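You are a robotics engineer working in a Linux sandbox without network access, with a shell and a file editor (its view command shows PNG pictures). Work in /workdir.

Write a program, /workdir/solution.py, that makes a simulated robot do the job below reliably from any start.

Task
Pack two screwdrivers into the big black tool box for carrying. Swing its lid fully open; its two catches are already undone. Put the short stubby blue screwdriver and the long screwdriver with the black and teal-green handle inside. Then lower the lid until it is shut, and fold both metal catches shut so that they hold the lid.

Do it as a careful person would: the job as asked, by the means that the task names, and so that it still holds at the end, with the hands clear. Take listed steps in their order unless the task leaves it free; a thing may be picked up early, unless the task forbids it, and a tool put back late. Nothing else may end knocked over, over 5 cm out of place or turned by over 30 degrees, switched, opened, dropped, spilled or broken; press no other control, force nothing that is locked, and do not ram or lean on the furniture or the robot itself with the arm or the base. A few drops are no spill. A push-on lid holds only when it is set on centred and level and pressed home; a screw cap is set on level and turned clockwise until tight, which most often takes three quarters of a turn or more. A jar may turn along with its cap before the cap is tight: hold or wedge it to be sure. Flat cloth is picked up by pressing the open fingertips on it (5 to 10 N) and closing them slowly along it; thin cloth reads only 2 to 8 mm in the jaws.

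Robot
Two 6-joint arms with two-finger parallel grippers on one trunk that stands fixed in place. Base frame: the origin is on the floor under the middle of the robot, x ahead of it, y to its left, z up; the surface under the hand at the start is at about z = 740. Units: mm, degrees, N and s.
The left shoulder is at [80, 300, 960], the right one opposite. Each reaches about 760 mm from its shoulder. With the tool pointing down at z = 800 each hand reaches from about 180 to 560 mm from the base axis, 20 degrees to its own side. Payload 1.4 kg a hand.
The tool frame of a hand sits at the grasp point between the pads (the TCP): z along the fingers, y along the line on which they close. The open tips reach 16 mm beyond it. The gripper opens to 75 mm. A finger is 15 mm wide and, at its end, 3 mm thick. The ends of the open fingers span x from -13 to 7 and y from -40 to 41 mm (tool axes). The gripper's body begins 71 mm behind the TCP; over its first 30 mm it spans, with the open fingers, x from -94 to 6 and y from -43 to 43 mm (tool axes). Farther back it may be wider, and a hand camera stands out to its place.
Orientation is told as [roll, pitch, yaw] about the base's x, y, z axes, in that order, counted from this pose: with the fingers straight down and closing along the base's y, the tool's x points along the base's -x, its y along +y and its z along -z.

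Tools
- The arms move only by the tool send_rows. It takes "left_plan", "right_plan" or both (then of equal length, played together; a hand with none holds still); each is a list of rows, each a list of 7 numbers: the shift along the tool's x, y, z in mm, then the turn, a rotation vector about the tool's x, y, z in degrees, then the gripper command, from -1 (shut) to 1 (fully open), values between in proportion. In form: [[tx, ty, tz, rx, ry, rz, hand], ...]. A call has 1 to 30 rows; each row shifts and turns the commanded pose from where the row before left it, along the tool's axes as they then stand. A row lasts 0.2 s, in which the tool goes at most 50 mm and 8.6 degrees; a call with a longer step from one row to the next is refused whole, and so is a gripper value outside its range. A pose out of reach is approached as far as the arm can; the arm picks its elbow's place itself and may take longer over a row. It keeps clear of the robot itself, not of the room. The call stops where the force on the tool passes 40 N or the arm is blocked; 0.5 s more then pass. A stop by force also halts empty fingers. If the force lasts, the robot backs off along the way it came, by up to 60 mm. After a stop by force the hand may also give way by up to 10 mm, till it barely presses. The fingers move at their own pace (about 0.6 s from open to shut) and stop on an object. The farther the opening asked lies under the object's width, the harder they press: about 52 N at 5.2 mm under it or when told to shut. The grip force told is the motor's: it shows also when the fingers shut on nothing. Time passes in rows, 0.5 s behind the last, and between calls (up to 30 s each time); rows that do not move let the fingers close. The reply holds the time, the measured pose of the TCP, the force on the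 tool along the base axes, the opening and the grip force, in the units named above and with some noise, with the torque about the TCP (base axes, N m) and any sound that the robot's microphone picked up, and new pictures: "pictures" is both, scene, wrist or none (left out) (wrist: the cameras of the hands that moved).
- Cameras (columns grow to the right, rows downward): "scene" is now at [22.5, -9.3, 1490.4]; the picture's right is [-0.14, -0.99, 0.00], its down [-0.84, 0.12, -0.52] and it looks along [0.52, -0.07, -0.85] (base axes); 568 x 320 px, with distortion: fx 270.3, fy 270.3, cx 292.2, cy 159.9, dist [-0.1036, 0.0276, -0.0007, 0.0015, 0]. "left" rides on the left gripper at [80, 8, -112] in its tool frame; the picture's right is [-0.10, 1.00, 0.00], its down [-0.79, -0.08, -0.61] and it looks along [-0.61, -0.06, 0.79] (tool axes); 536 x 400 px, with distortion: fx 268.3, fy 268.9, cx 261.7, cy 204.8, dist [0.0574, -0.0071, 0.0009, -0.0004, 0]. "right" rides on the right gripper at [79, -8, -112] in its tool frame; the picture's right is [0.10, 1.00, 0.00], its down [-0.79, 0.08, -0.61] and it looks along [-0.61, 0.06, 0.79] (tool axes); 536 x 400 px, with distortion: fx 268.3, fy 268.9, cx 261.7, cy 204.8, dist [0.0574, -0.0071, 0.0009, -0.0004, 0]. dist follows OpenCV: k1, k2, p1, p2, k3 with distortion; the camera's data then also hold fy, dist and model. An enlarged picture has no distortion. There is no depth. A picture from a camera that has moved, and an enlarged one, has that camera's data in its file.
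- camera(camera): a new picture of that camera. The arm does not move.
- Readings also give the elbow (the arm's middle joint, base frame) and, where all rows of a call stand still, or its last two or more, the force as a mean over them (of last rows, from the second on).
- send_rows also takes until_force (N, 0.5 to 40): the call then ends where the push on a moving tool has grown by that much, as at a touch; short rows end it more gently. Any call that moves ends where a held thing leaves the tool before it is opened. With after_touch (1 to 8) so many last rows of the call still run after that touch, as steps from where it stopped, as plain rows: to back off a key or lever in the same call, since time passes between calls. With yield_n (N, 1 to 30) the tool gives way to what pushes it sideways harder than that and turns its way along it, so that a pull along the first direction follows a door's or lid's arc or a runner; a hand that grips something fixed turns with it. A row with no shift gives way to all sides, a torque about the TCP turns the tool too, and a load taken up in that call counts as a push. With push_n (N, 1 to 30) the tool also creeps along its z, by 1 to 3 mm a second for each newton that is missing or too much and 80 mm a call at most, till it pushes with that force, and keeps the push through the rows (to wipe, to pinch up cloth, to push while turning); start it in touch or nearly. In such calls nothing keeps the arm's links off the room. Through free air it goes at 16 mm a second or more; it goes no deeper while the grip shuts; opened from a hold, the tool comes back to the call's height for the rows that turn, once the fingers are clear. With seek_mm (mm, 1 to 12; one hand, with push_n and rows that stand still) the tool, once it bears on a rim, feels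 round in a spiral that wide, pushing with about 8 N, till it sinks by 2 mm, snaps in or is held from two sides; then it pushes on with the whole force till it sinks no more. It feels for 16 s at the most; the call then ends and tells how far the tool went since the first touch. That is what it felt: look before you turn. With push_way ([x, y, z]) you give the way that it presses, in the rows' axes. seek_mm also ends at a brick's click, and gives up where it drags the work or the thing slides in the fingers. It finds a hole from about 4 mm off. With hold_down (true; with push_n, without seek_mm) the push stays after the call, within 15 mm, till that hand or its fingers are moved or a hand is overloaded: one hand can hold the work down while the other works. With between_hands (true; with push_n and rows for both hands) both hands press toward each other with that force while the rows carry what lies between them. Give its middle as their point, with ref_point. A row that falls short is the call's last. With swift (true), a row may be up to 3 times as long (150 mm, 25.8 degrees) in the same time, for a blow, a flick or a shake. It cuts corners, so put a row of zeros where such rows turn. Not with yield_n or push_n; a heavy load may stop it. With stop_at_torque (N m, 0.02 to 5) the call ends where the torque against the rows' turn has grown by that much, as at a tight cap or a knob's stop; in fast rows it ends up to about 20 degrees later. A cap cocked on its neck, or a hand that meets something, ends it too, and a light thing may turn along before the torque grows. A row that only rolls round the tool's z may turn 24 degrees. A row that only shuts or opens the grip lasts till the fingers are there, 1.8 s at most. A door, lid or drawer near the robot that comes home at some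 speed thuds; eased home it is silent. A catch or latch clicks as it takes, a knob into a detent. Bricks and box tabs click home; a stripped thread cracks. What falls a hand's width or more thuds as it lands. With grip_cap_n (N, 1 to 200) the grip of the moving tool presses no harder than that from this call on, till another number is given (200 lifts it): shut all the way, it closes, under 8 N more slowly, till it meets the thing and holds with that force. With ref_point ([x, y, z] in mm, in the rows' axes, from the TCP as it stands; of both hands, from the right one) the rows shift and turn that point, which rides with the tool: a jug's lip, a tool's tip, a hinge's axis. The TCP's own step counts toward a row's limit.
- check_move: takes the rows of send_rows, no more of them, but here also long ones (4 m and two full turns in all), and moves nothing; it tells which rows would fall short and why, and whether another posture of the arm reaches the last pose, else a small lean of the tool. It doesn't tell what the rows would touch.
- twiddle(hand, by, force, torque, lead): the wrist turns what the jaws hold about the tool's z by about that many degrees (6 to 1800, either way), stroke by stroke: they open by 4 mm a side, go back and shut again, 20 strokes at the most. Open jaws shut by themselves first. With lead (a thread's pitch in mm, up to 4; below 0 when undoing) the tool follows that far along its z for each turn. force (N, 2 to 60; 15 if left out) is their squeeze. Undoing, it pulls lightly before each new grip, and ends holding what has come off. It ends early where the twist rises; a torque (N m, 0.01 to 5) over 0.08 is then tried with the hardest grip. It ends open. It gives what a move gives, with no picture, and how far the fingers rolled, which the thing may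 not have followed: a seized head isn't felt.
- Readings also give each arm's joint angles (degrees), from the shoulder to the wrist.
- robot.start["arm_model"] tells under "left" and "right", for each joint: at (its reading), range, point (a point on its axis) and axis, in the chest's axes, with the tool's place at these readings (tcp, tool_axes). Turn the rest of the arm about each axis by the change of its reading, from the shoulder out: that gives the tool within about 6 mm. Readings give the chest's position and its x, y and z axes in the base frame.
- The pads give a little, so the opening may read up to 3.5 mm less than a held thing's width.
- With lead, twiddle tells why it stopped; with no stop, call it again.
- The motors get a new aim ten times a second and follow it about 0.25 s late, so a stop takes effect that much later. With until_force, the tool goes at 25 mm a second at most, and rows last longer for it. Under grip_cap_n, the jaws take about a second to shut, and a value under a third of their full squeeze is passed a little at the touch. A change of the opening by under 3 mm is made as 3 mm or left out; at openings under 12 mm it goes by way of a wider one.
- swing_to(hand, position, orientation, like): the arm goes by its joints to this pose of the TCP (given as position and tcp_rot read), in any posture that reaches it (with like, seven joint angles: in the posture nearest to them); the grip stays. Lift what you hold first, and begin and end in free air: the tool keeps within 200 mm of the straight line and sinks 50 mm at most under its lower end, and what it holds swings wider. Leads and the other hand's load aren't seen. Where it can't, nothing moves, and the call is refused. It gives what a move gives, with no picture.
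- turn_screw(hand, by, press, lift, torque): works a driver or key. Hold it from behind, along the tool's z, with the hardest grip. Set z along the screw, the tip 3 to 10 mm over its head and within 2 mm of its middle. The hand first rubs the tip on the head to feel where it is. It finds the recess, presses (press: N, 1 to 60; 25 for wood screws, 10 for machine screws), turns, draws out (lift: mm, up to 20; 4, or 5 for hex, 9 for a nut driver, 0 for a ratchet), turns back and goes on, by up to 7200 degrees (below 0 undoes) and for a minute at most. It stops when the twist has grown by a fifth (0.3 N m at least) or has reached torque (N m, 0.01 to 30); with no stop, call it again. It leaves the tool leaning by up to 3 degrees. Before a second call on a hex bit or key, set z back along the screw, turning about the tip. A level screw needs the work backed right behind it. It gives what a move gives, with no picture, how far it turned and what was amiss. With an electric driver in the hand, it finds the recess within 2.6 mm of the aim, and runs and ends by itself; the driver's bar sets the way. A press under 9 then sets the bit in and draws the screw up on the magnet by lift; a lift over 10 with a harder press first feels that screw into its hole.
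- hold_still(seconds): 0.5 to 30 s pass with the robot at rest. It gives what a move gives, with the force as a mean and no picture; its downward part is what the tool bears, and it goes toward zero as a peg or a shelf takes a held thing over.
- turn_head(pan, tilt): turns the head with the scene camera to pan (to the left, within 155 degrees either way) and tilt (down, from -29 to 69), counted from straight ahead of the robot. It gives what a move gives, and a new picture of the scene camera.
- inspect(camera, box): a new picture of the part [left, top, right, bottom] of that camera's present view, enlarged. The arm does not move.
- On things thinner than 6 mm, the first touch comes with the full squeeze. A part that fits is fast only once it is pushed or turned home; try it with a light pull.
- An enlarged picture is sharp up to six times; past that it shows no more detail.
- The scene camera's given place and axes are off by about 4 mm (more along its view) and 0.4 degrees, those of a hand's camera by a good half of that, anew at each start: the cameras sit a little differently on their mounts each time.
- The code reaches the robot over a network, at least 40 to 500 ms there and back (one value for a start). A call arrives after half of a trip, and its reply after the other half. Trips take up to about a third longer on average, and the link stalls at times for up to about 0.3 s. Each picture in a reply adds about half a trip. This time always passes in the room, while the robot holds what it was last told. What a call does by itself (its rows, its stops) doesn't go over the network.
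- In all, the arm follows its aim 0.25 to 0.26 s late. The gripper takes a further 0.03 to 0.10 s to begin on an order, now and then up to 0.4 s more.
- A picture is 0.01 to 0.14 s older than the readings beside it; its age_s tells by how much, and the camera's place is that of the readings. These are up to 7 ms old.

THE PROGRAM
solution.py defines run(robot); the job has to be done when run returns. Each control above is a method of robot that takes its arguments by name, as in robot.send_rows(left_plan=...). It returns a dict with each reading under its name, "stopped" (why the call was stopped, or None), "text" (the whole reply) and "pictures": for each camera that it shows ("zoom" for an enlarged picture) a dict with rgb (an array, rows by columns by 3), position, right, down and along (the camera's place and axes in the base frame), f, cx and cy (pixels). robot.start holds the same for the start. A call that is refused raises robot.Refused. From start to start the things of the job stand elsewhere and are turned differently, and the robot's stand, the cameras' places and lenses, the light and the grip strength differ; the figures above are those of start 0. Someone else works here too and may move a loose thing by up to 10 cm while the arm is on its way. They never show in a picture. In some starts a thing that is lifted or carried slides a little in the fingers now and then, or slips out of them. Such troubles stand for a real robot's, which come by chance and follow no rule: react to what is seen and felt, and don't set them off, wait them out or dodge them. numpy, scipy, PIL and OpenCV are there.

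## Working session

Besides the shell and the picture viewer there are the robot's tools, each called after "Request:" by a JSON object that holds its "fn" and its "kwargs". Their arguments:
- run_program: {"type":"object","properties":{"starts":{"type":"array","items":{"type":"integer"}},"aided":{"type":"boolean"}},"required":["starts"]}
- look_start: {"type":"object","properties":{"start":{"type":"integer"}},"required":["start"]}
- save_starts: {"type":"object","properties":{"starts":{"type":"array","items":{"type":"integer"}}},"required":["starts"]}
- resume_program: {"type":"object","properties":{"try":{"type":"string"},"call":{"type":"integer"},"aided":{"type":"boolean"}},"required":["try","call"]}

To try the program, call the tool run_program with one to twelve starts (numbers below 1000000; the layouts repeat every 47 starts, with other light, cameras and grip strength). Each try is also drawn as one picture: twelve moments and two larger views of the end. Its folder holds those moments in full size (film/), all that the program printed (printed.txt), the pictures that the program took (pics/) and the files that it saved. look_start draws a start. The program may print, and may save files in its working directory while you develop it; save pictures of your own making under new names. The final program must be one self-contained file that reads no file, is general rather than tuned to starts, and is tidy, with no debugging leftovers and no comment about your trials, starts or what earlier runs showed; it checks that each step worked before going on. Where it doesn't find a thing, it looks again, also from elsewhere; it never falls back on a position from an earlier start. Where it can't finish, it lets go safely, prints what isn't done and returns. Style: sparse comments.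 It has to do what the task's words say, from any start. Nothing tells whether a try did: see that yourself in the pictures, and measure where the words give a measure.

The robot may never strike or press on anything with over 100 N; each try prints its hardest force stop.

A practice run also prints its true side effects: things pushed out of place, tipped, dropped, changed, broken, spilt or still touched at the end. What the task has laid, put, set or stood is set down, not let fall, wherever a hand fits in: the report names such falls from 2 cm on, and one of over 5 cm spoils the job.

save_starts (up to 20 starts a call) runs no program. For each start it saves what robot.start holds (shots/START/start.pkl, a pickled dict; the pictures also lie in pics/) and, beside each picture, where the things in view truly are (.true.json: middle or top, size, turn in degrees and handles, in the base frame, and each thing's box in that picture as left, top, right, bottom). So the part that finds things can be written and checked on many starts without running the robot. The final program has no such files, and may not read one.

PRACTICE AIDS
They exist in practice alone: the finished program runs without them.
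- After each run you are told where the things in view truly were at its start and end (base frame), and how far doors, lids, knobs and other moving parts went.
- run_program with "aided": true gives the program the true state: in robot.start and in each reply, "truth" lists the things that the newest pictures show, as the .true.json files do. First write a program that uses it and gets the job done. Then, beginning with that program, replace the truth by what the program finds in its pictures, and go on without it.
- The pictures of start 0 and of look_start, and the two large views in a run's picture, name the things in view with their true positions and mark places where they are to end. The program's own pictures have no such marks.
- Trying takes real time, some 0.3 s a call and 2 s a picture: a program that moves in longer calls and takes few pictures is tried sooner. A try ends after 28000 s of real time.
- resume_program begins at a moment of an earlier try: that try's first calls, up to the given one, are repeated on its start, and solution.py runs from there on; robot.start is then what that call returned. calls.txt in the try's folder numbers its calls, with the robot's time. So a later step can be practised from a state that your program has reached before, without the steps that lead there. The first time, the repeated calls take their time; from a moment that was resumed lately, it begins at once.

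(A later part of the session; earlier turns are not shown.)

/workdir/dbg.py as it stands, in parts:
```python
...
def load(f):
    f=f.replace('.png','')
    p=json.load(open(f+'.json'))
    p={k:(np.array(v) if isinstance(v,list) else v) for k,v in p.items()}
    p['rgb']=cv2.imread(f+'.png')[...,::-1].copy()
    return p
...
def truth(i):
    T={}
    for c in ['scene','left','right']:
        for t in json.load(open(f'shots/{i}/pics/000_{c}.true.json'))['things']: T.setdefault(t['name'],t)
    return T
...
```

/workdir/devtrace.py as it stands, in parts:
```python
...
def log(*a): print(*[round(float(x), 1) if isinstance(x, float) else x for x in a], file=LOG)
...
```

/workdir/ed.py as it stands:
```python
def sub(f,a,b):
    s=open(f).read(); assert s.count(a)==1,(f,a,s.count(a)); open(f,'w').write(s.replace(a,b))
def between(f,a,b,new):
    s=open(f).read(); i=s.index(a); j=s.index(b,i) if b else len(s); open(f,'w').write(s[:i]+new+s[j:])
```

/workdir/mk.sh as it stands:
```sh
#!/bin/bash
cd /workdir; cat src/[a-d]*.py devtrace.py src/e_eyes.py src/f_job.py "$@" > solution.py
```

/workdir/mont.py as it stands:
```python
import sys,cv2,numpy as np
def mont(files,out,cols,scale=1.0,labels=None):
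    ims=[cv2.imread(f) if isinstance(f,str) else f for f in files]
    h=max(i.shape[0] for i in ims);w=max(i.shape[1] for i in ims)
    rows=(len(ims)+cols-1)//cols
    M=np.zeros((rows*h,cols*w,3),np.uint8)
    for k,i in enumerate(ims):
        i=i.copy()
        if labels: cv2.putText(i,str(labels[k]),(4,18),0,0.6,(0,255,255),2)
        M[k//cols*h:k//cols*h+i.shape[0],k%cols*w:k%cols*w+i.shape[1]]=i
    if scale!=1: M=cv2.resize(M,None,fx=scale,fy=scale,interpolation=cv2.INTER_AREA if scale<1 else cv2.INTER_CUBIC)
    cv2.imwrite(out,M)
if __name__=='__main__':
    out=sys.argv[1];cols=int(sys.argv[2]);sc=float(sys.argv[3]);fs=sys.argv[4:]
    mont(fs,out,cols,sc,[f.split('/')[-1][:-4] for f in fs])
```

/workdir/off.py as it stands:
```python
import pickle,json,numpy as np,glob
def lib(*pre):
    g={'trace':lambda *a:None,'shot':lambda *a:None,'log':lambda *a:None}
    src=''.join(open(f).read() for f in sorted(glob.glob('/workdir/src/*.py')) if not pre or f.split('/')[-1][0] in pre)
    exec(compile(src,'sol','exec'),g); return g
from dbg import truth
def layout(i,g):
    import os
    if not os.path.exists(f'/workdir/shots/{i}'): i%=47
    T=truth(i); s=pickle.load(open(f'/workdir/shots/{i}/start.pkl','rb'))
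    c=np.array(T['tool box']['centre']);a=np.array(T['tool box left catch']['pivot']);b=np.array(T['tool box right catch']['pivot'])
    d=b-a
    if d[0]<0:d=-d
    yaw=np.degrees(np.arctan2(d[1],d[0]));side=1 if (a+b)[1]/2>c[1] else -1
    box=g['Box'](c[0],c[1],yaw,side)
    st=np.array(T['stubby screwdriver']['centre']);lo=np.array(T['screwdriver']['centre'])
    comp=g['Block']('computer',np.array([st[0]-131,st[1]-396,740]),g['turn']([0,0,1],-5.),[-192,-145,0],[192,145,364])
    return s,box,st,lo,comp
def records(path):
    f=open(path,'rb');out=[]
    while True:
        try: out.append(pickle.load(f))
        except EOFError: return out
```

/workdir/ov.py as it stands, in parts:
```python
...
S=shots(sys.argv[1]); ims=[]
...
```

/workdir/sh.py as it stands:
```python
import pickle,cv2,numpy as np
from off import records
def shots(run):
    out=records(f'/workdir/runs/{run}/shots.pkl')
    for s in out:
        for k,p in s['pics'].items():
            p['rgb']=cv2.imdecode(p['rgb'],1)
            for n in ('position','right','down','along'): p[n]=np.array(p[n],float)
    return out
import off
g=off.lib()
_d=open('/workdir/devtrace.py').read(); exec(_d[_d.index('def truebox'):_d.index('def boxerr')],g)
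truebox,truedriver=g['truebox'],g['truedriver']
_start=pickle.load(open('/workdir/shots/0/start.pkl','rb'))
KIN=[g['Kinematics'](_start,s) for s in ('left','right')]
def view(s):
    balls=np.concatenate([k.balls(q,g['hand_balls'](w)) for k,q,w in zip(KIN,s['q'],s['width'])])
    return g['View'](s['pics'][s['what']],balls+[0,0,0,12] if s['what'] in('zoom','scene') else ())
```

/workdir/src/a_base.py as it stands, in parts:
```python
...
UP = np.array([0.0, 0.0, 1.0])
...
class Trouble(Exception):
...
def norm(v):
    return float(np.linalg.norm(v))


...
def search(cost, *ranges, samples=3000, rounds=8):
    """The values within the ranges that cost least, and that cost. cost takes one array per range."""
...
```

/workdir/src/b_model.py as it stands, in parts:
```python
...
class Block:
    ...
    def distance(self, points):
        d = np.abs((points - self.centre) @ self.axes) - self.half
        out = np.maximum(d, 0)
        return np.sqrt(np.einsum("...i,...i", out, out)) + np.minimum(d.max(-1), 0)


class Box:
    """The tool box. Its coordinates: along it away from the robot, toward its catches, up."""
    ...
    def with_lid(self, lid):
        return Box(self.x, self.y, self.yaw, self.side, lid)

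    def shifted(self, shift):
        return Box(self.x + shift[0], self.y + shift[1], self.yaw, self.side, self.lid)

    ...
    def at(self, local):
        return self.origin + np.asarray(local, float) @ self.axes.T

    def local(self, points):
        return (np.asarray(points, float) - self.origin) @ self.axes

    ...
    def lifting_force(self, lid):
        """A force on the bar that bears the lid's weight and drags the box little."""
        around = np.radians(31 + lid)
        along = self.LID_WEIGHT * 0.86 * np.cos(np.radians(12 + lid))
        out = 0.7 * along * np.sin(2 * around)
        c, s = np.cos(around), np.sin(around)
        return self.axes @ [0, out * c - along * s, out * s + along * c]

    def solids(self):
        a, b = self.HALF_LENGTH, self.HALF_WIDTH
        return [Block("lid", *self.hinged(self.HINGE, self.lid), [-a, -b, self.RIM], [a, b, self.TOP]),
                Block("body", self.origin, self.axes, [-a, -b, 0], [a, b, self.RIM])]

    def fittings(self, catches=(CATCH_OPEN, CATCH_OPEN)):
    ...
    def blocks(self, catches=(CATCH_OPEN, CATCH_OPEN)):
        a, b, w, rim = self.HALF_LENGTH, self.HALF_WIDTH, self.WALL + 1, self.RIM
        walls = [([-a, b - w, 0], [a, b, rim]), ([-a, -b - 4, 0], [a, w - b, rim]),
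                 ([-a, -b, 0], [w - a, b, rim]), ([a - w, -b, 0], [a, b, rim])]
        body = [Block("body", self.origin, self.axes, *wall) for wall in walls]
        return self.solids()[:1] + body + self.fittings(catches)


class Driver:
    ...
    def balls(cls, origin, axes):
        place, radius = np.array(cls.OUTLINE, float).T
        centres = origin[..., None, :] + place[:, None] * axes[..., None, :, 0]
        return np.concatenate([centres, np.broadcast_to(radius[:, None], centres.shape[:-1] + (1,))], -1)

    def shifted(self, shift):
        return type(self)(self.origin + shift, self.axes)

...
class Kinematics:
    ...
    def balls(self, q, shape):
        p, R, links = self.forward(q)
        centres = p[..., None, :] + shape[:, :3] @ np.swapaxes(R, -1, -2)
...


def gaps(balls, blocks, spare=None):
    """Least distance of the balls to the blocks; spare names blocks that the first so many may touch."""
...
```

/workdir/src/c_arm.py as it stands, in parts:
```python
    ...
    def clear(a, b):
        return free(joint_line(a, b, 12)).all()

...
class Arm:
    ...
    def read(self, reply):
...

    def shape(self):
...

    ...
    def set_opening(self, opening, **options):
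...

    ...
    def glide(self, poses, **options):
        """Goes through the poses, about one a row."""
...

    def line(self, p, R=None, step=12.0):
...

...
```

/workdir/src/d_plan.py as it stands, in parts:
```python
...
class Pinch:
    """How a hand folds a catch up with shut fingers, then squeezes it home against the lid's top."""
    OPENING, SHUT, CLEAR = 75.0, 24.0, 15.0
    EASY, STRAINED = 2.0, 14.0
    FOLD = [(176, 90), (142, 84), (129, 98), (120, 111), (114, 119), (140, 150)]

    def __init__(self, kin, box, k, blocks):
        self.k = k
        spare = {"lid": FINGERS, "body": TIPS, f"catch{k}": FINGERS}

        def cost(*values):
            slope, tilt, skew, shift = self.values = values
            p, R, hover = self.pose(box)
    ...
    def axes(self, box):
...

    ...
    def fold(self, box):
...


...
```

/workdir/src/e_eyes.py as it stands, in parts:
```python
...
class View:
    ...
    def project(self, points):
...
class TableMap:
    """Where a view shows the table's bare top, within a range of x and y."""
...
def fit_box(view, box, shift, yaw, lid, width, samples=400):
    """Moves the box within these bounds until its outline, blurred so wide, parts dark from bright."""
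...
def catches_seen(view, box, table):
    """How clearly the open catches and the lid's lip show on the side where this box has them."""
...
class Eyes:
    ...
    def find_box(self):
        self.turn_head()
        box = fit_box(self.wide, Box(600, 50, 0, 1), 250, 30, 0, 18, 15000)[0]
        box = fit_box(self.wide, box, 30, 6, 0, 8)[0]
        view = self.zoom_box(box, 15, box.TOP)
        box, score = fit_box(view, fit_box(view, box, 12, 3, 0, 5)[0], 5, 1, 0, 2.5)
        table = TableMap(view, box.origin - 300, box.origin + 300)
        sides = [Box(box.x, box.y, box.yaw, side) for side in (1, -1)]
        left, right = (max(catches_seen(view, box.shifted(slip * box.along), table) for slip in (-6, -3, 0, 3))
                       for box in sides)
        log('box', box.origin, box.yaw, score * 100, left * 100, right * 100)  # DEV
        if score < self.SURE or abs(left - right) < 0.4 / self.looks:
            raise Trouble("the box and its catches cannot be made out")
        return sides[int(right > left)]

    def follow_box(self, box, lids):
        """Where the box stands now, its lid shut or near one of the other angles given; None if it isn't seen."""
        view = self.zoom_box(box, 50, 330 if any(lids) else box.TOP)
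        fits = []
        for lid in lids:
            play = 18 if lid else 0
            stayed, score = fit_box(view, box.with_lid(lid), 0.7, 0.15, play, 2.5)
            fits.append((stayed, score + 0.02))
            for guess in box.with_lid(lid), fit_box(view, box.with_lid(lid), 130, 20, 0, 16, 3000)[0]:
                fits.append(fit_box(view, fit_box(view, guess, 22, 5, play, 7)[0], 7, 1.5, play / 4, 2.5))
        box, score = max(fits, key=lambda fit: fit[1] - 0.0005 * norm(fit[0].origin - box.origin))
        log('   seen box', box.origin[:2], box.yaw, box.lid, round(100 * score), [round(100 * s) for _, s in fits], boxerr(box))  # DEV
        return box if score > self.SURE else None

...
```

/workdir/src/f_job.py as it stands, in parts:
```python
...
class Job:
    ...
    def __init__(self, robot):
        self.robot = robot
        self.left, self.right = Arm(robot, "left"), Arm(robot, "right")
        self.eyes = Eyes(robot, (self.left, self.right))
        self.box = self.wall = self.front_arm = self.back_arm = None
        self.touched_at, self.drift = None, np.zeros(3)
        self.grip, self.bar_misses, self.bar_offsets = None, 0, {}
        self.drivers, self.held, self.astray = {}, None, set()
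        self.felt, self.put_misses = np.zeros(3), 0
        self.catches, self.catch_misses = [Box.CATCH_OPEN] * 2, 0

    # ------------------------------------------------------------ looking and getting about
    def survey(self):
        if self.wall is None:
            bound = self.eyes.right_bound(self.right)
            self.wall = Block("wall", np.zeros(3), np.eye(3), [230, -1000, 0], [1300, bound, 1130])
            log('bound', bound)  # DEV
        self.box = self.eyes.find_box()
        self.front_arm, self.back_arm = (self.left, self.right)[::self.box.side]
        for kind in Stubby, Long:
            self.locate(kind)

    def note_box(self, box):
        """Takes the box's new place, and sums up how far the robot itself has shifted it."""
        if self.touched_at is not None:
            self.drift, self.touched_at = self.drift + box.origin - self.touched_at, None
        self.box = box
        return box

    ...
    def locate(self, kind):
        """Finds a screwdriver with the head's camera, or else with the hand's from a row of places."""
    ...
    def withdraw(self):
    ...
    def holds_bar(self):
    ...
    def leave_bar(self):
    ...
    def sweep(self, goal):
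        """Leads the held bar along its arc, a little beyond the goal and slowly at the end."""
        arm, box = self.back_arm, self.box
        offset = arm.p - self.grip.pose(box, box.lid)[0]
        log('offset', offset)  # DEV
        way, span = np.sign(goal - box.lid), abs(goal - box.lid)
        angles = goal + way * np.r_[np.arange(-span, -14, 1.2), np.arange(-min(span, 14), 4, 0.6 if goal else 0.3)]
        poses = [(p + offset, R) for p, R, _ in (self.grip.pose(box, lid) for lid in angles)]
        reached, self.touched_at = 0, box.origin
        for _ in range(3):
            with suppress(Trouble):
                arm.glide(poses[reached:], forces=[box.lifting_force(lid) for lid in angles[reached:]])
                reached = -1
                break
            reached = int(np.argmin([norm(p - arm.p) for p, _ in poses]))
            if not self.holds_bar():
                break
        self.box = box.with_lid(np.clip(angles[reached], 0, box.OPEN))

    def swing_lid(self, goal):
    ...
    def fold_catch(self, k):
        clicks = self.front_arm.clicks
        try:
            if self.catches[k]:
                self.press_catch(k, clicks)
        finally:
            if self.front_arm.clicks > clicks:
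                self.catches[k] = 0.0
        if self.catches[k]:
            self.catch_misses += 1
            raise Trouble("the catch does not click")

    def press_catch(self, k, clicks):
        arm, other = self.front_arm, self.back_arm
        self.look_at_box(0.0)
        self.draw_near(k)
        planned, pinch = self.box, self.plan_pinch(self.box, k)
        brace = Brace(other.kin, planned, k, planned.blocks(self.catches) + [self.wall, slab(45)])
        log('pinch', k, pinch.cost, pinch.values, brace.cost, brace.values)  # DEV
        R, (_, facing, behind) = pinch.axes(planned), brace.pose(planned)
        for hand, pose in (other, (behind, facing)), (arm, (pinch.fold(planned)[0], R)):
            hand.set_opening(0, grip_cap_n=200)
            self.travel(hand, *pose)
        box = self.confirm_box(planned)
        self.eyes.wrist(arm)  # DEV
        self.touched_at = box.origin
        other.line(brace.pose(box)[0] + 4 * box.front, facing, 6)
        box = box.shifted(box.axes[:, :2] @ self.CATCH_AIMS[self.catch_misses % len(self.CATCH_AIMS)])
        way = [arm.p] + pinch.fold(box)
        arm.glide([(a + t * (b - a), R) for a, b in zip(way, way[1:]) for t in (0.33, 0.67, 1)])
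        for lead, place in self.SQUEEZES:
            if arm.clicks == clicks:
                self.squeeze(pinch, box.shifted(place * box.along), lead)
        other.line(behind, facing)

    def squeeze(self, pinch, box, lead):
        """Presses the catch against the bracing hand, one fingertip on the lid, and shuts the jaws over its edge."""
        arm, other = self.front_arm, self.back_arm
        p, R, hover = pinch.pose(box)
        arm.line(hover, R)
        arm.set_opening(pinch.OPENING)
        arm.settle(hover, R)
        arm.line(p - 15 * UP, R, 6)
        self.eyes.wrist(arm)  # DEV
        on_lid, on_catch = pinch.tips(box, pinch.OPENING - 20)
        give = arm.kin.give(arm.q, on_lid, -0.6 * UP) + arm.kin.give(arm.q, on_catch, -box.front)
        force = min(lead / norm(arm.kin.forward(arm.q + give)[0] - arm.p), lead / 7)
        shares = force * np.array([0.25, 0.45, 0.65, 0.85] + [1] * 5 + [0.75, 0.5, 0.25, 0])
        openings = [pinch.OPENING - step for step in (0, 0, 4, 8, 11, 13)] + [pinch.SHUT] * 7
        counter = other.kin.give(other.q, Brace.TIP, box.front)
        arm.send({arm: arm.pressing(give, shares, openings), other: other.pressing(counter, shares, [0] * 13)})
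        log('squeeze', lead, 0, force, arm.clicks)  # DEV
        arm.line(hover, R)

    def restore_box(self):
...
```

View /workdir/m.png

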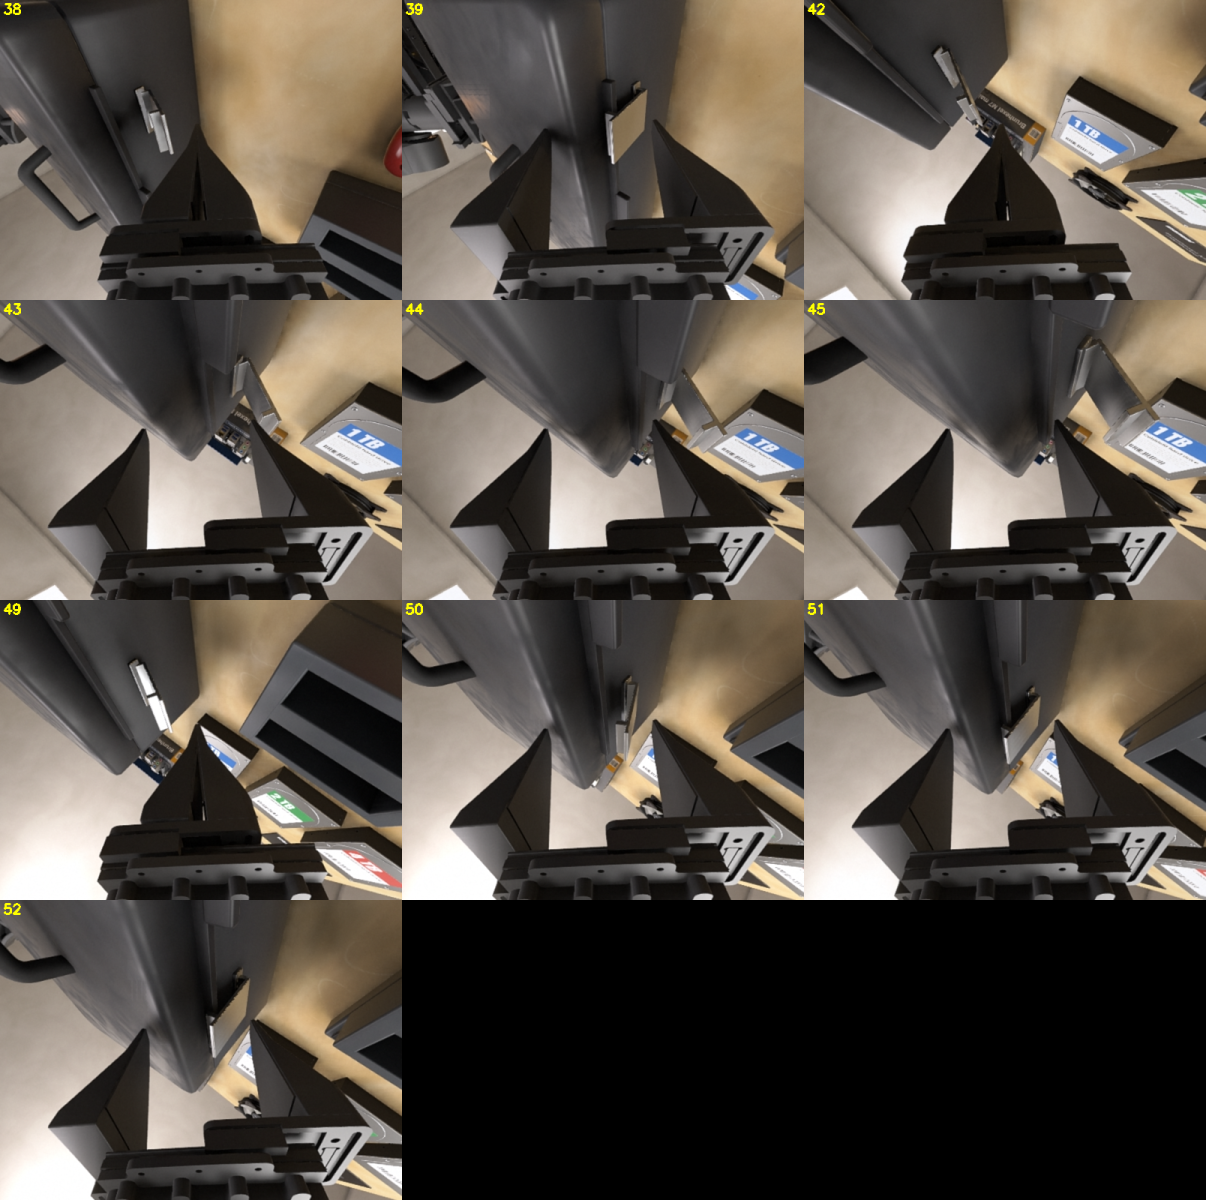

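```bash
cd /workdir && cat ov.py; cat > r3.py <<'E'
import sys
from sh import *
from mont import mont
run=sys.argv[1]; S=shots(run); ims=[]
for i in map(int,sys.argv[2:]):
    s=S[i]; v=view(s); k=0 if s['what']=='left' else 1; v.position-=[0,0,9]
    t=truebox(s['truth']); im=cv2.resize(s['pics'][s['what']]['rgb'][...,::-1],None,fx=2,fy=2)
    T=s['truth']; cs=sorted([T['tool box left catch'],T['tool box right catch']],key=lambda c:c['pivot'][0])
    for b in t.solids()+t.fittings([c['now'] for c in cs]):
        for a in range(3):
            for u in(-1,1):
                for w in (-1,1):
                    P=np.zeros((30,3)); P[:,a]=np.linspace(-1,1,30); P[:,(a+1)%3]=u; P[:,(a+2)%3]=w
                    W=b.centre+(P*b.half)@b.axes.T; W=W[(W-v.position)@v.axes[:,2]>20]
                    if len(W)>1: cv2.polylines(im,[np.int32(2*v.project(W))],False,(0,0,255) if 'catch' in b.name else (0,255,0),1)
    tip=s['p'][k]+s['R'][k]@[7,0,16]; print(i,t.local(tip).round(),t.local(s['p'][k]+s['R'][k]@[-13,0,16]).round(),t.local(v.position).round())
    cv2.circle(im,tuple(np.int32(2*v.project(tip))),4,(255,0,255),-1)
    ims.append(im[0:520,200:900])
mont(ims,'m.png',2,0.85,sys.argv[2:])
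E
OMP_NUM_THREADS=1 python r3.py 049_start129 38 42 43 49
```

```text
import sys
from sh import *
from mont import mont
# ov.py run idx...: refit box in these shots, draw truth (green) and fit (red)
S=shots(sys.argv[1]); ims=[]
for i in map(int,sys.argv[2:]):
    s=S[i]; v=view(s); t=truebox(s['truth'])
    b,sc=g['fit_box'](v,g['fit_box'](v,t,22,5,18 if t.lid>5 else 0,7)[0],7,1.5,4.5 if t.lid>5 else 0,2.5)
    print(i,b.origin-t.origin,b.yaw-t.yaw,b.lid-t.lid,sc)
    im=np.clip(255*(v.rgb/255)**0.6,0,255).astype(np.uint8)[...,::-1].copy()
    im[v.open==0]//=2
    for bb,c in (t,(0,255,0)),(b,(0,0,255)):
        for p in v.project(g['box_outline'](v,bb)[0]): cv2.circle(im,tuple(map(int,p)),1,c,-1)
    ims.append(im)
mont(ims,'m.png',2,1.0,sys.argv[2:])
38 [-128.  176.   91.] [-108.  177.   91.] [-200.  261.  187.]
42 [ 95. 177.  88.] [111. 185.  98.] [-41. 220. 125.]
43 [ 96. 100. 122.] [112. 108. 132.] [-39. 145. 158.]
49 [ 98. 181.  91.] [117. 185.  95.] [-10. 247. 165.]
```

View /workdir/m.png

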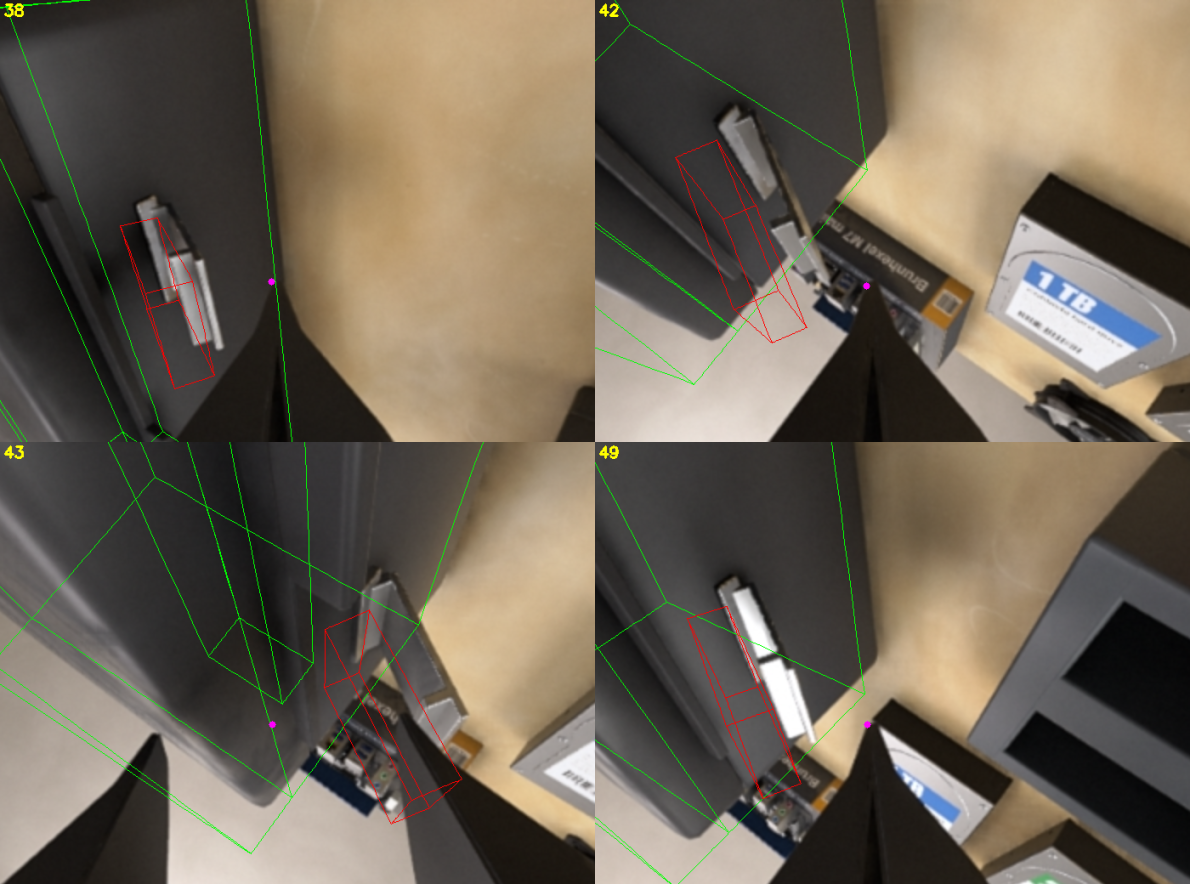

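```bash
cd /workdir && cat dbg.py | head -30; cat > r4.py <<'E'
from off import *
g=lib('a','b')
from collections import Counter
seen=Counter()
for i in range(47):
    s,box,st,lo,c=layout(i,g); T=truth(i); out=[]
    for n,t in T.items():
        if 'tool box' in n or 'size' not in t or 'centre' not in t: continue
        c=np.array(t['centre']); sz=np.array(t['size']); top=c[2]+sz[2]/2-740
        if top<35 or top>400: continue
        b=g['Block'](n,c,g['turn']([0,0,1],float(t.get('yaw',0))),-sz/2,sz/2)
        for nm,pts in ('front',[[u,v,20] for u in(-120,100) for v in (120,150,180)]),('back',[[u,v,20] for u in(-110,110) for v in (-105,-135)]):
            d=b.distance(box.at(pts)).min()
            if d<45: out.append(f'{nm} {n} h{top:.0f} d{d:.0f}')
    if out: print(i,box.side,out)
E
python r4.py; for d in runs/04[589]*; do python - $d <<'E'
import sys,re
L=open(sys.argv[1]+'/log.txt').read().split('\n'); o=[]
for i,l in enumerate(L):
    if l.startswith('pinch'):
        k=int(l.split()[1]); tilt=l.split('[')[1].split()[1]
        for j in range(i+1,len(L)):
            if 'seen box' in L[j]: break
        m=re.search(r'\] \S+ \S+ (\S+) (\S+)',L[j+2].split('box')[1]) if 'box' in L[j+2] else None
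        o.append(f'k{k} tilt{tilt} {m and m.groups()}')
print(sys.argv[1][5:],*o)
E
done
```

```text
import json,cv2,numpy as np,glob
def load(f):
    f=f.replace('.png','')
    p=json.load(open(f+'.json'))
    p={k:(np.array(v) if isinstance(v,list) else v) for k,v in p.items()}
    p['rgb']=cv2.imread(f+'.png')[...,::-1].copy()
    return p
def project(p,P):
    P=np.atleast_2d(np.array(P,float));d=P-p['position'];z=d@p['along']
    x=d@p['right']/z;y=d@p['down']/z
    if p.get('dist') is not None:
        k1,k2,p1,p2,k3=p['dist'];r=x*x+y*y;g=1+k1*r+k2*r*r+k3*r**3
        x,y=x*g+2*p1*x*y+p2*(r+2*x*x),y*g+p1*(r+2*y*y)+2*p2*x*y
    return np.c_[p['cx']+p['f']*x,p['cy']+p.get('fy',p['f'])*y]
def truth(i):
    T={}
    for c in ['scene','left','right']:
        for t in json.load(open(f'shots/{i}/pics/000_{c}.true.json'))['things']: T.setdefault(t['name'],t)
    return T
def draw(p,polys,sc=1,col=(0,255,0),im=None):
    if im is None: im=cv2.resize(p['rgb'][...,::-1],None,fx=sc,fy=sc,interpolation=cv2.INTER_CUBIC)
    for P in polys:
        P=np.array(P,float).reshape(-1,3)
        if len(P)>1: P=np.concatenate([np.linspace(a,b,12) for a,b in zip(P[:-1],P[1:])])
        ok=((P-p['position'])@p['along'])>20
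        if not ok.any(): continue
        uv=(project(p,P[ok])+0.5)*sc-0.5
        uv=uv[(np.abs(uv)<5000).all(1)]
        if len(uv)==1: cv2.circle(im,tuple(np.round(uv[0]).astype(int)),3,col,1)
        elif len(uv): cv2.polylines(im,[np.round(uv*16).astype(np.int32)],False,col,1,cv2.LINE_AA,4)
1 -1 ['front stubby screwdriver h55 d34']
2 -1 ['front stubby screwdriver h55 d13']
3 1 ['front drive dock h66 d19']
5 1 ['front drive dock h66 d16']
7 1 ['front drive dock h66 d27']
13 1 ['front drive dock h66 d30']
15 1 ['front drive dock h66 d32']
28 -1 ['front stubby screwdriver h55 d42']
30 1 ['front drive dock h66 d11']
31 1 ['front drive dock h66 d42']
36 -1 ['front stubby screwdriver h55 d41']
38 -1 ['front stubby screwdriver h55 d42']
43 1 ['front drive dock h66 d36']
44 -1 ['front stubby screwdriver h55 d33']
045_start111 k0 tilt2.5 ('60.0', '15.8') k1 tilt43. ('28.2', '0.0')
045_start112 k0 tilt0.8 ('11.9', '60.0') k1 tilt41.7 ('0.0', '19.0')
045_start113 k0 tilt-0.4 ('60.0', '15.8') k1 tilt37.6 ('10.5', '0.0')
045_start114 k0 tilt-0.5 ('10.7', '60.0') k1 tilt37.6 ('0.0', '11.5') k1 tilt38.9 ('0.0', '4.3')
045_start115 k0 tilt0.2 ('4.2', '60.0') k1 tilt36.8 ('0.0', '13.6') k1 tilt38.3 ('0.0', '4.3') k1 tilt28.8 ('0.0', '4.3')
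045_start116 k0 tilt-0.4 ('4.1', '60.0') k1 tilt38.9 ('0.0', '4.1')
048_start115 k0 tilt0.2 ('4.2', '60.0') k1 tilt36.8 ('0.0', '12.2')
048_start117 k0 tilt4.2 ('4.1', '60.0') k1 tilt45.7 ('0.0', '4.1')
048_start118 k0 tilt-0.5 ('60.0', '4.1') k1 tilt32.5 ('4.2', '0.0')
048_start119 k0 tilt-0.2 ('14.2', '60.0') k1 tilt36.2 ('0.0', '12.1')
048_start121 k0 tilt-0.2 ('60.0', '16.2') k1 tilt39.5 ('15.7', '0.0')
049_start120 k0 tilt-0. ('12.9', '60.0') k1 tilt33.8 ('0.0', '4.0')
049_start122 k0 tilt-0.5 ('18.0', '60.0') k1 tilt38.1 ('0.0', '19.5')
049_start123
049_start124 k0 tilt1.6 ('60.0', '13.6') k1 tilt43. ('21.4', '0.0')
049_start125 k0 tilt-0.4 ('60.0', '10.4') k1 tilt40. ('13.1', '0.0')
049_start127 k0 tilt-1. ('15.1', '60.0') k1 tilt30.6 ('0.0', '15.8')
049_start128 k0 tilt-0.4 ('17.1', '60.0') k1 tilt40.5 ('0.0', '15.1')
049_start129 k0 tilt0.2 ('60.0', '4.2') k1 tilt37.6 ('58.6', '0.0') k1 tilt26.3 ('60.0', '0.0') k1 tilt17.8 ('24.5', '0.0')
```

```bash
cd /workdir && cat > r5.py <<'E'
import sys,glob
from sh import *
for d in sys.argv[1:]:
    run=d.split('/')[-1]; S=shots(run); o=[]
    for i,s in enumerate(S):
        if s['what'] not in('left','right') or 'tool box left catch' not in s['truth']: continue
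        k=int(s['what']=='right'); t=truebox(s['truth'])
        if t.lid>3 or s['width'][k]<70 or k!=(t.side<0): continue
        tip=t.local(s['p'][k]+s['R'][k]@[7,-t.side*37.5,16])
        if abs(tip[2]-160)<30 and abs(tip[1]-70)<40: o.append(f'{tip[0]:.0f},{tip[1]:.0f},{tip[2]-160:+.0f}')
    print(run,*o)
E
OMP_NUM_THREADS=1 python r5.py runs/04[589]* runs/03[01]*
```

```text
045_start111 -127,72,-2 81,80,+7
045_start112 -131,70,-7 82,75,-5
045_start113 -118,74,+0 103,76,-11
045_start114 -122,70,-5 97,73,-5 89,75,-4 104,77,-4 94,82,-5 82,78,-5 73,79,-5 89,78,-5
045_start115 -116,68,-2 106,66,+5 98,67,+5 114,71,+5 104,75,+5 91,73,+5 83,76,+5 98,79,+4 89,82,+5 123,68,+3 113,70,+4
045_start116 -111,63,-1 108,60,+3
048_start115 -116,67,-2 110,63,+6
048_start117 -118,70,-2 85,74,-2
048_start118 -124,69,-5 97,66,-8
048_start119 -117,66,+2 110,64,+11
048_start121 -117,74,-8 100,75,-7
049_start120 -117,71,-4 103,70,-3
049_start122 -120,75,-3 103,74,+1
049_start123
049_start124 -112,73,-2 100,77,+8
049_start125 -112,68,-0 107,64,+5
049_start127 -110,69,-6 110,69,+1
049_start128 -125,71,+1 93,72,+6
049_start129 -124,71,-9 95,72,-13 100,47,-15 122,43,-14 87,77,-14 78,75,-15 97,65,-14
030_start100 -93,73,-1 -93,73,-1 -92,76,-1 -93,76,-1 -94,74,-1 130,74,+5 130,76,+5 125,76,+5
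030_start101 -104,69,-12 122,73,-9
030_start102 -106,70,-8 94,82,-7
030_start96 -115,62,+1 103,67,+9
030_start98 -107,65,-11 94,71,-11
030_start99 -105,68,-6 118,64,-6 116,68,-6
031_start103 -118,76,-5 86,89,-6 78,90,-5 95,91,-5 86,90,-5
031_start104 -124,66,-1 74,72,-8
031_start105
031_start106 -129,71,-4 -128,71,-4 -136,71,-4 -116,80,-5 -125,79,-5 -139,81,-5 -147,81,-5 -130,82,-5 -137,86,-5 -109,83,-4 -117,82,-5 -114,97,-18 -116,86,-4 -129,69,-4 -138,66,-4 -116,75,-4 -126,73,-4 -129,83,-4 -136,82,-4 -121,86,-4 -130,85,-4 -152,70,-4 -161,70,-4 -145,70,-4 -152,72,-4 -106,70,-3 -114,69,-4 -106,98,-17 -107,87,-3
031_start107
031_start108 -116,68,-1 103,74,-3 89,74,-3 101,75,-3 92,80,-3
031_start109
031_start110 -115,71,-7 88,75,-9
```

```bash
cd /workdir && cat ed.py && rm -rf src_bak3 && cp -r src src_bak3 && cat > e1.py <<'E'
from ed import *
sub('src/d_plan.py','FOLD = [(176, 90), (142, 84), (129, 98), (120, 111), (114, 119), (140, 150)]','FOLD = [(178, 82), (142, 76), (128, 92), (120, 107), (114, 117), (140, 150)]')
between('src/e_eyes.py','        box, score = fit_box(view, fit_box(view, box, 12, 3, 0, 5)[0], 5, 1, 0, 2.5)','    def follow_box','''        table, rated = TableMap(view, box.origin - 300, box.origin + 300), []
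        for side in 1, -1:
            guesses = [Box(box.x + x, box.y, box.yaw, side) for x in (-8, 0, 8)]
            fit, score = max((fit_box(view, fit_box(view, guess, 14, 3, 0, 4, 1500)[0], 4, 1, 0, 2.5)
                              for guess in guesses), key=lambda entry: entry[1])
            catches = max(catches_seen(view, fit.shifted(fit.axes[:, :2] @ [along, across]), table)
                          for along in (-7, -3, 1) for across in (-3, 0, 3))
            rated.append((catches + 5 * score, score, fit))
            log('box', side, fit.origin, fit.yaw, score * 100, catches * 100)  # DEV
        (other, _, _), (rating, score, box) = sorted(rated, key=lambda entry: entry[0])
        if score < self.SURE or rating - other < 1.5 / self.looks:
            raise Trouble("the box and its catches cannot be made out")
        return box

''')
f='src/f_job.py'
sub(f,'''        self.box = self.eyes.find_box()
        self.front_arm, self.back_arm = (self.left, self.right)[::self.box.side]
        for kind in Stubby, Long:
            self.locate(kind)
''','''        self.box = self.eyes.find_box()
        for kind in Stubby, Long:
            self.locate(kind)
''')
sub(f,'''        self.box = self.wall = self.front_arm = self.back_arm = None
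''','''        self.box = self.wall = None
''')
sub(f,'''        self.catches, self.catch_misses = [Box.CATCH_OPEN] * 2, 0
''','''        self.catches, self.catch_misses, self.fold_drop = [Box.CATCH_OPEN] * 2, 0, 0.0

    @property
    def front_arm(self):
        return self.left if self.box.side > 0 else self.right

    @property
    def back_arm(self):
        return self.right if self.box.side > 0 else self.left
''')
sub(f,'''            self.drift, self.touched_at = self.drift + box.origin - self.touched_at, None
''','''            self.drift = self.drift + box.origin - self.touched_at
            gap = min(gaps(arm.kin.balls(arm.q, arm.shape()), box.blocks(self.catches)) for arm in self.eyes.arms)
            self.touched_at = box.origin if gap < 12 else None
''')
sub(f,'''        if self.catches[k]:
            self.catch_misses += 1
''','''        if self.catches[k]:
            self.catch_misses += 1
            self.withdraw()
''')
sub(f,'''        way = [arm.p] + pinch.fold(box)
''','''        way = [arm.p] + [point - self.fold_drop * UP for point in pinch.fold(box)]
''')
sub(f,'''            if arm.clicks == clicks:
                self.squeeze(pinch, box.shifted(place * box.along), lead)
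''','''            if arm.clicks > clicks or not (self.squeeze(pinch, box.shifted(place * box.along), lead) or place):
                break
''')
sub(f,'''        """Presses the catch against the bracing hand, one fingertip on the lid, and shuts the jaws over its edge."""
''','''        """Presses the catch against the bracing hand, one fingertip on the lid. Tells whether the jaws got shut."""
''')
sub(f,'''        arm.line(p - 15 * UP, R, 6)
''','''        arm.line(p - 22 * UP, R, 6)
        self.fold_drop = np.clip(p[2] - arm.p[2] - 4, 0, 14)
''')
sub(f,'''        log('squeeze', lead, 0, force, arm.clicks)  # DEV
        arm.line(hover, R)
''','''        log('squeeze', lead, self.fold_drop, force, arm.clicks)  # DEV
        shut = arm.width < pinch.SHUT + 16
        if not shut:
            arm.set_opening(pinch.OPENING)
        arm.line(hover, R)
        return shut
''')
E
python e1.py; grep -n "lag" runs/04[89]*/log.txt | grep -A0 "XXXX"; for d in runs/04[89]*; do n=$(grep -n "^offset" $d/log.txt | head -1 | cut -d: -f1); sed -n "$((n-1))p;$((n+1))p" $d/log.txt | cut -c1-100 | sed 's/F\[.*w/ w/' | tr '\n' ' '; echo; done | sed 's/  */ /g'
```

```text
def sub(f,a,b):
    s=open(f).read(); assert s.count(a)==1,(f,a,s.count(a)); open(f,'w').write(s.replace(a,b))
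def between(f,a,b,new):
    s=open(f).read(); i=s.index(a); j=s.index(b,i) if b else len(s); open(f,'w').write(s[:i]+new+s[j:])
 l t39.5 p[577 10 919] lag[-4 -5 3] w13.6 box [576.0, 10.0] -1.0 -0.0 60.0 60.0 l t46.5 p[580 57 964] lag[-10 -11 -28] w13.4 box [576.0, 10.0] -2.0 31.1 60.0 60.0 
 l t34.2 p[597 -16 919] lag[-2 1 0] w13.9 box [631.0, -16.0] 1.0 -0.0 60.0 60.0 l t40.9 p[598 33 962] lag[-10 -9 -33] w13.9 box [631.0, -16.0] 1.0 30.7 60.0 60.0 
 r t37.0 p[549 -4 921] lag[ 0 -2 3] w13.9 box [549.0, -2.0] 178.0 -0.0 60.0 60.0 r t43.9 p[548 -52 965] lag[-10 9 -27] w14.0 box [549.0, -2.0] 178.0 29.6 60.0 60.0 
 l t31.6 p[567 88 919] lag[-3 1 2] w14.1 box [542.0, 84.0] 3.0 -0.0 60.0 60.0 l t38.3 p[564 134 964] lag[-12 -12 -27] w14.1 box [542.0, 84.0] 3.0 28.9 60.0 60.0 
 r t114.2 p[553 72 919] lag[-1 1 -1] w13.7 box [595.0, 67.0] -179.0 -0.0 60.0 60.0 r t121.1 p[555 28 964] lag[-10 13 -27] w13.7 box [595.0, 67.0] -179.0 26.6 60.0 60.0 
 l t28.8 p[571 88 921] lag[0 3 3] w14.1 box [542.0, 84.0] -1.0 -0.0 60.0 60.0 l t35.4 p[572 138 961] lag[-10 -9 -32] w13.7 box [541.0, 86.0] 0.0 27.6 60.0 60.0 
 l t33.8 p[608 53 920] lag[1 7 2] w14.0 box [576.0, 51.0] -3.0 -0.0 60.0 60.0 l t40.7 p[614 109 957] lag[ -9 -3 -38] w14.0 box [575.0, 52.0] -3.0 32.1 60.0 60.0 
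 r t32.3 p[554 109 923] lag[ 0 -1 3] w14.3 box [592.0, 101.0] 0.0 -0.0 60.0 60.0 r t39.1 p[542 55 930] lag[-24 2 -70] w13.6 box [576.0, 50.0] 4.0 0.0 60.0 60.0 
 r t30.2 p[595 33 920] lag[ 0 -3 0] w14.1 box [629.0, 37.0] -177.0 -0.0 60.0 60.0 r t36.8 p[599 -15 963] lag[-11 10 -34] w13.9 box [629.0, 36.0] -177.0 29.0 60.0 60.0 
 r t29.2 p[612 -5 919] lag[ 1 -4 0] w14.0 box [613.0, 2.0] -174.0 -0.0 60.0 60.0 r t35.8 p[618 -52 960] lag[-12 12 -34] w14.0 box [613.0, 1.0] -174.0 27.0 60.0 60.0 
 l t33.4 p[578 77 921] lag[-3 -1 2] w13.9 box [540.0, 79.0] -5.0 -0.0 60.0 60.0 l t40.3 p[584 123 961] lag[-10 -12 -32] w13.9 box [540.0, 79.0] -5.0 28.7 60.0 60.0 
 l t35.6 p[586 126 922] lag[ 1 -3 7] w13.4 box [561.0, 128.0] 4.0 -0.0 60.0 60.0 l t42.5 p[582 170 968] lag[-10 -15 -27] w13.8 box [561.0, 128.0] 4.0 28.5 60.0 60.0 
 r t97.1 p[539 69 925] lag[0 0 5] w14.0 box [586.0, 66.0] -179.0 -0.0 60.0 60.0 r t103.8 p[541 23 966] lag[ -7 10 -27] w14.0 box [586.0, 66.0] -179.0 26.1 60.0 60.0 
```

```bash
cd /workdir && cat > e2.py <<'E'
from ed import *
f='src/f_job.py'
sub(f,'''        reached, self.touched_at = 0, box.origin
        for _ in range(3):
            with suppress(Trouble):
                arm.glide(poses[reached:], forces=[box.lifting_force(lid) for lid in angles[reached:]])
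                reached = -1
                break
            reached = int(np.argmin([norm(p - arm.p) for p, _ in poses]))
            if not self.holds_bar():
                break
        self.box = box.with_lid(np.clip(angles[reached], 0, box.OPEN))
''','''        forces = [box.lifting_force(lid) for lid in angles]
        reached, self.touched_at = 0, box.origin
        if not self.hinge_found and box.lid < 4:
            reached = 18
            self.try_hinge(poses[:reached], forces[:reached])
        for _ in range(3):
            with suppress(Trouble):
                if self.holds_bar():
                    arm.glide(poses[reached:], forces=forces[reached:])
                    reached = -1
                    break
            reached = int(np.argmin([norm(p - arm.p) for p, _ in poses]))
        self.box = box.with_lid(np.clip(angles[reached], 0, box.OPEN))

    def try_hinge(self, poses, forces):
        """Lifts the lid a little. If it does not come, its hinge is on the other side."""
        arm, box = self.back_arm, self.box
        with suppress(Trouble):
            arm.glide(poses, forces=forces)
        self.hinge_found = arm.p[2] > poses[0][0][2] + 11
        log('hinge', arm.p[2] - poses[0][0][2])  # DEV
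        if self.holds_bar() and not self.hinge_found:
            with suppress(Trouble):
                arm.glide(poses[::-1])
            self.leave_bar()
            self.box, self.bar_offsets = Box(box.x, box.y, box.yaw, -box.side), {}
            self.withdraw()
            raise Trouble("the lid does not lift this way")
''')
sub(f,'''        self.grip, self.bar_misses, self.bar_offsets = None, 0, {}
''','''        self.grip, self.bar_misses, self.bar_offsets, self.hinge_found = None, 0, {}, False
''')
E
python e2.py; cat > r6.py <<'E'
import pickle,sys,time
from sh import *
np.set_printoptions(precision=1,suppress=True,linewidth=200)
D=pickle.load(open('first.pkl','rb')); L=[]
g['log']=lambda *a:L.append(a)
for st,(a,b,t) in sorted(D.items()):
    wide,v=view(a),view(b); t=g['Box'](*t); L.clear()
    e=g['Eyes'](None,None); e.zoom_box=lambda *a:v; e.wide=wide; e.looks=1; e.turn_head=lambda:None
    t0=time.time()
    try: r=e.find_box().side==t.side
    except g['Trouble']: r=None
    a,b=L[::t.side]
    print(st,t.side,r,f'{a[4]:.0f}/{b[4]:.0f} {a[5]:.0f}/{b[5]:.0f} margin {(a[5]-b[5]+5*(a[4]-b[4]))/100:.1f} {time.time()-t0:.0f}s',end=' | ',flush=True)
E
OMP_NUM_THREADS=1 python r6.py; cat xbase.py
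```

```text
94 -1 True 38/32 143/-192 margin 3.7 2s | 95 -1 True 33/26 99/-177 margin 3.1 2s | 96 -1 None 35/31 101/-1 margin 1.2 2s | 97 1 True 35/37 115/-203 margin 3.1 2s | 98 1 True 45/43 111/-251 margin 3.7 2s | 99 1 True 48/40 141/-286 margin 4.6 2s | 100 -1 True 37/31 146/-216 margin 4.0 2s | 101 1 True 45/39 132/-248 margin 4.1 2s | 102 -1 True 35/30 152/-149 margin 3.3 2s | 103 1 True 35/28 98/-265 margin 4.0 2s | 104 1 True 42/40 104/-289 margin 4.0 2s | 105 1 True 48/38 119/-320 margin 4.9 3s | 106 -1 True 37/30 140/-305 margin 4.8 3s | 107 1 True 53/48 112/-250 margin 3.9 2s | 108 -1 True 42/29 137/-167 margin 3.7 2s | 109 1 True 35/34 102/-264 margin 3.7 2s | 110 1 True 44/41 125/-245 margin 3.8 3s | 111 1 True 46/40 109/-251 margin 3.9 2s | 112 -1 True 40/33 146/-256 margin 4.4 3s | 113 1 True 41/37 113/-367 margin 5.0 2s | 114 -1 True 43/35 149/-248 margin 4.3 2s | 115 -1 True 40/32 104/-270 margin 4.1 2s | 116 -1 None 27/25 144/38 margin 1.2 2s | 117 -1 True 44/41 145/-349 margin 5.1 2s | 118 1 True 41/32 109/-295 margin 4.5 2s | 119 -1 True 39/32 142/-203 margin 3.8 2s | 120 -1 True 47/39 131/-293 margin 4.7 2s | 121 1 True 49/43 100/-228 margin 3.6 2s | 122 -1 True 45/37 154/-272 margin 4.6 2s | 123 -1 True 34/29 146/-87 margin 2.6 2s | 124 1 True 38/32 134/-317 margin 4.8 2s | 125 1 True 38/27 94/-216 margin 3.7 2s | 126 1 True 38/37 112/-284 margin 4.0 2s | 127 -1 True 32/24 128/-132 margin 3.0 2s | 128 -1 True 43/37 128/-149 margin 3.1 2s | 129 1 True 47/43 114/-238 margin 3.7 2s | 136 1 True 40/38 82/-307 margin 4.0 2s | 144 1 True 37/35 106/-214 margin 3.3 2s | 151 1 True 42/39 115/-287 margin 4.2 2s | 157 1 True 45/39 112/-253 margin 3.9 2s | 
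def setup(robot, catches=(0.0, 60.0)):
    job = Job(robot)
    for arm in job.left, job.right:
        arm.opening = arm.width
        arm.anchor()
    job.eyes.turn_head()
    job.box = truebox(TRUTH)
    job.wall = Block("wall", np.zeros(3), np.eye(3), [230, -1000, 0], [1300, -340, 1130])
    job.front_arm, job.back_arm = (job.left, job.right)[::job.box.side]
    job.catches = list(catches)
    return job

def state(job, tag, k=1):
    arm = job.front_arm; r = arm.reply; box = truebox(TRUTH)
    tips = [box.local(arm.p + arm.R @ np.array([7.0, w * box.side * arm.width / 2, 16.0])) for w in (-1, 1)]
    F = np.array(r[arm.side + '_ft_force']) @ box.axes
    print(tag, f"w{arm.width:.0f} g{r[arm.side + '_finger_force']:.0f} in{np.round(tips[0]).astype(int)} out{np.round(tips[1]).astype(int)} F{np.round(F).astype(int)} slope{np.degrees(np.arcsin(abs(arm.R[2,1]))):.0f}",
          min(99, TRUTH['tool box left catch']['now']), TRUTH['tool box right catch']['now'], box.origin[:2].astype(int), 'STOP' if r['stopped'] else '', 'CLICK' if 'click' in r['text'] else '')
```

```bash
cd /workdir && sed -i 's|rating - other < 1.5 / self.looks|rating - other < 1.0 / self.looks|' src/e_eyes.py && cat > xflip.py <<'E'

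_find = Eyes.find_box
def _flipped(self):
    b = _find(self); return Box(b.x, b.y, b.yaw, -b.side)
Eyes.find_box = _flipped
E
./mk.sh xflip.py; python -c "import solution" ; rm -f log.txt data.pkl shots.pkl
```

```text
(no output)
```

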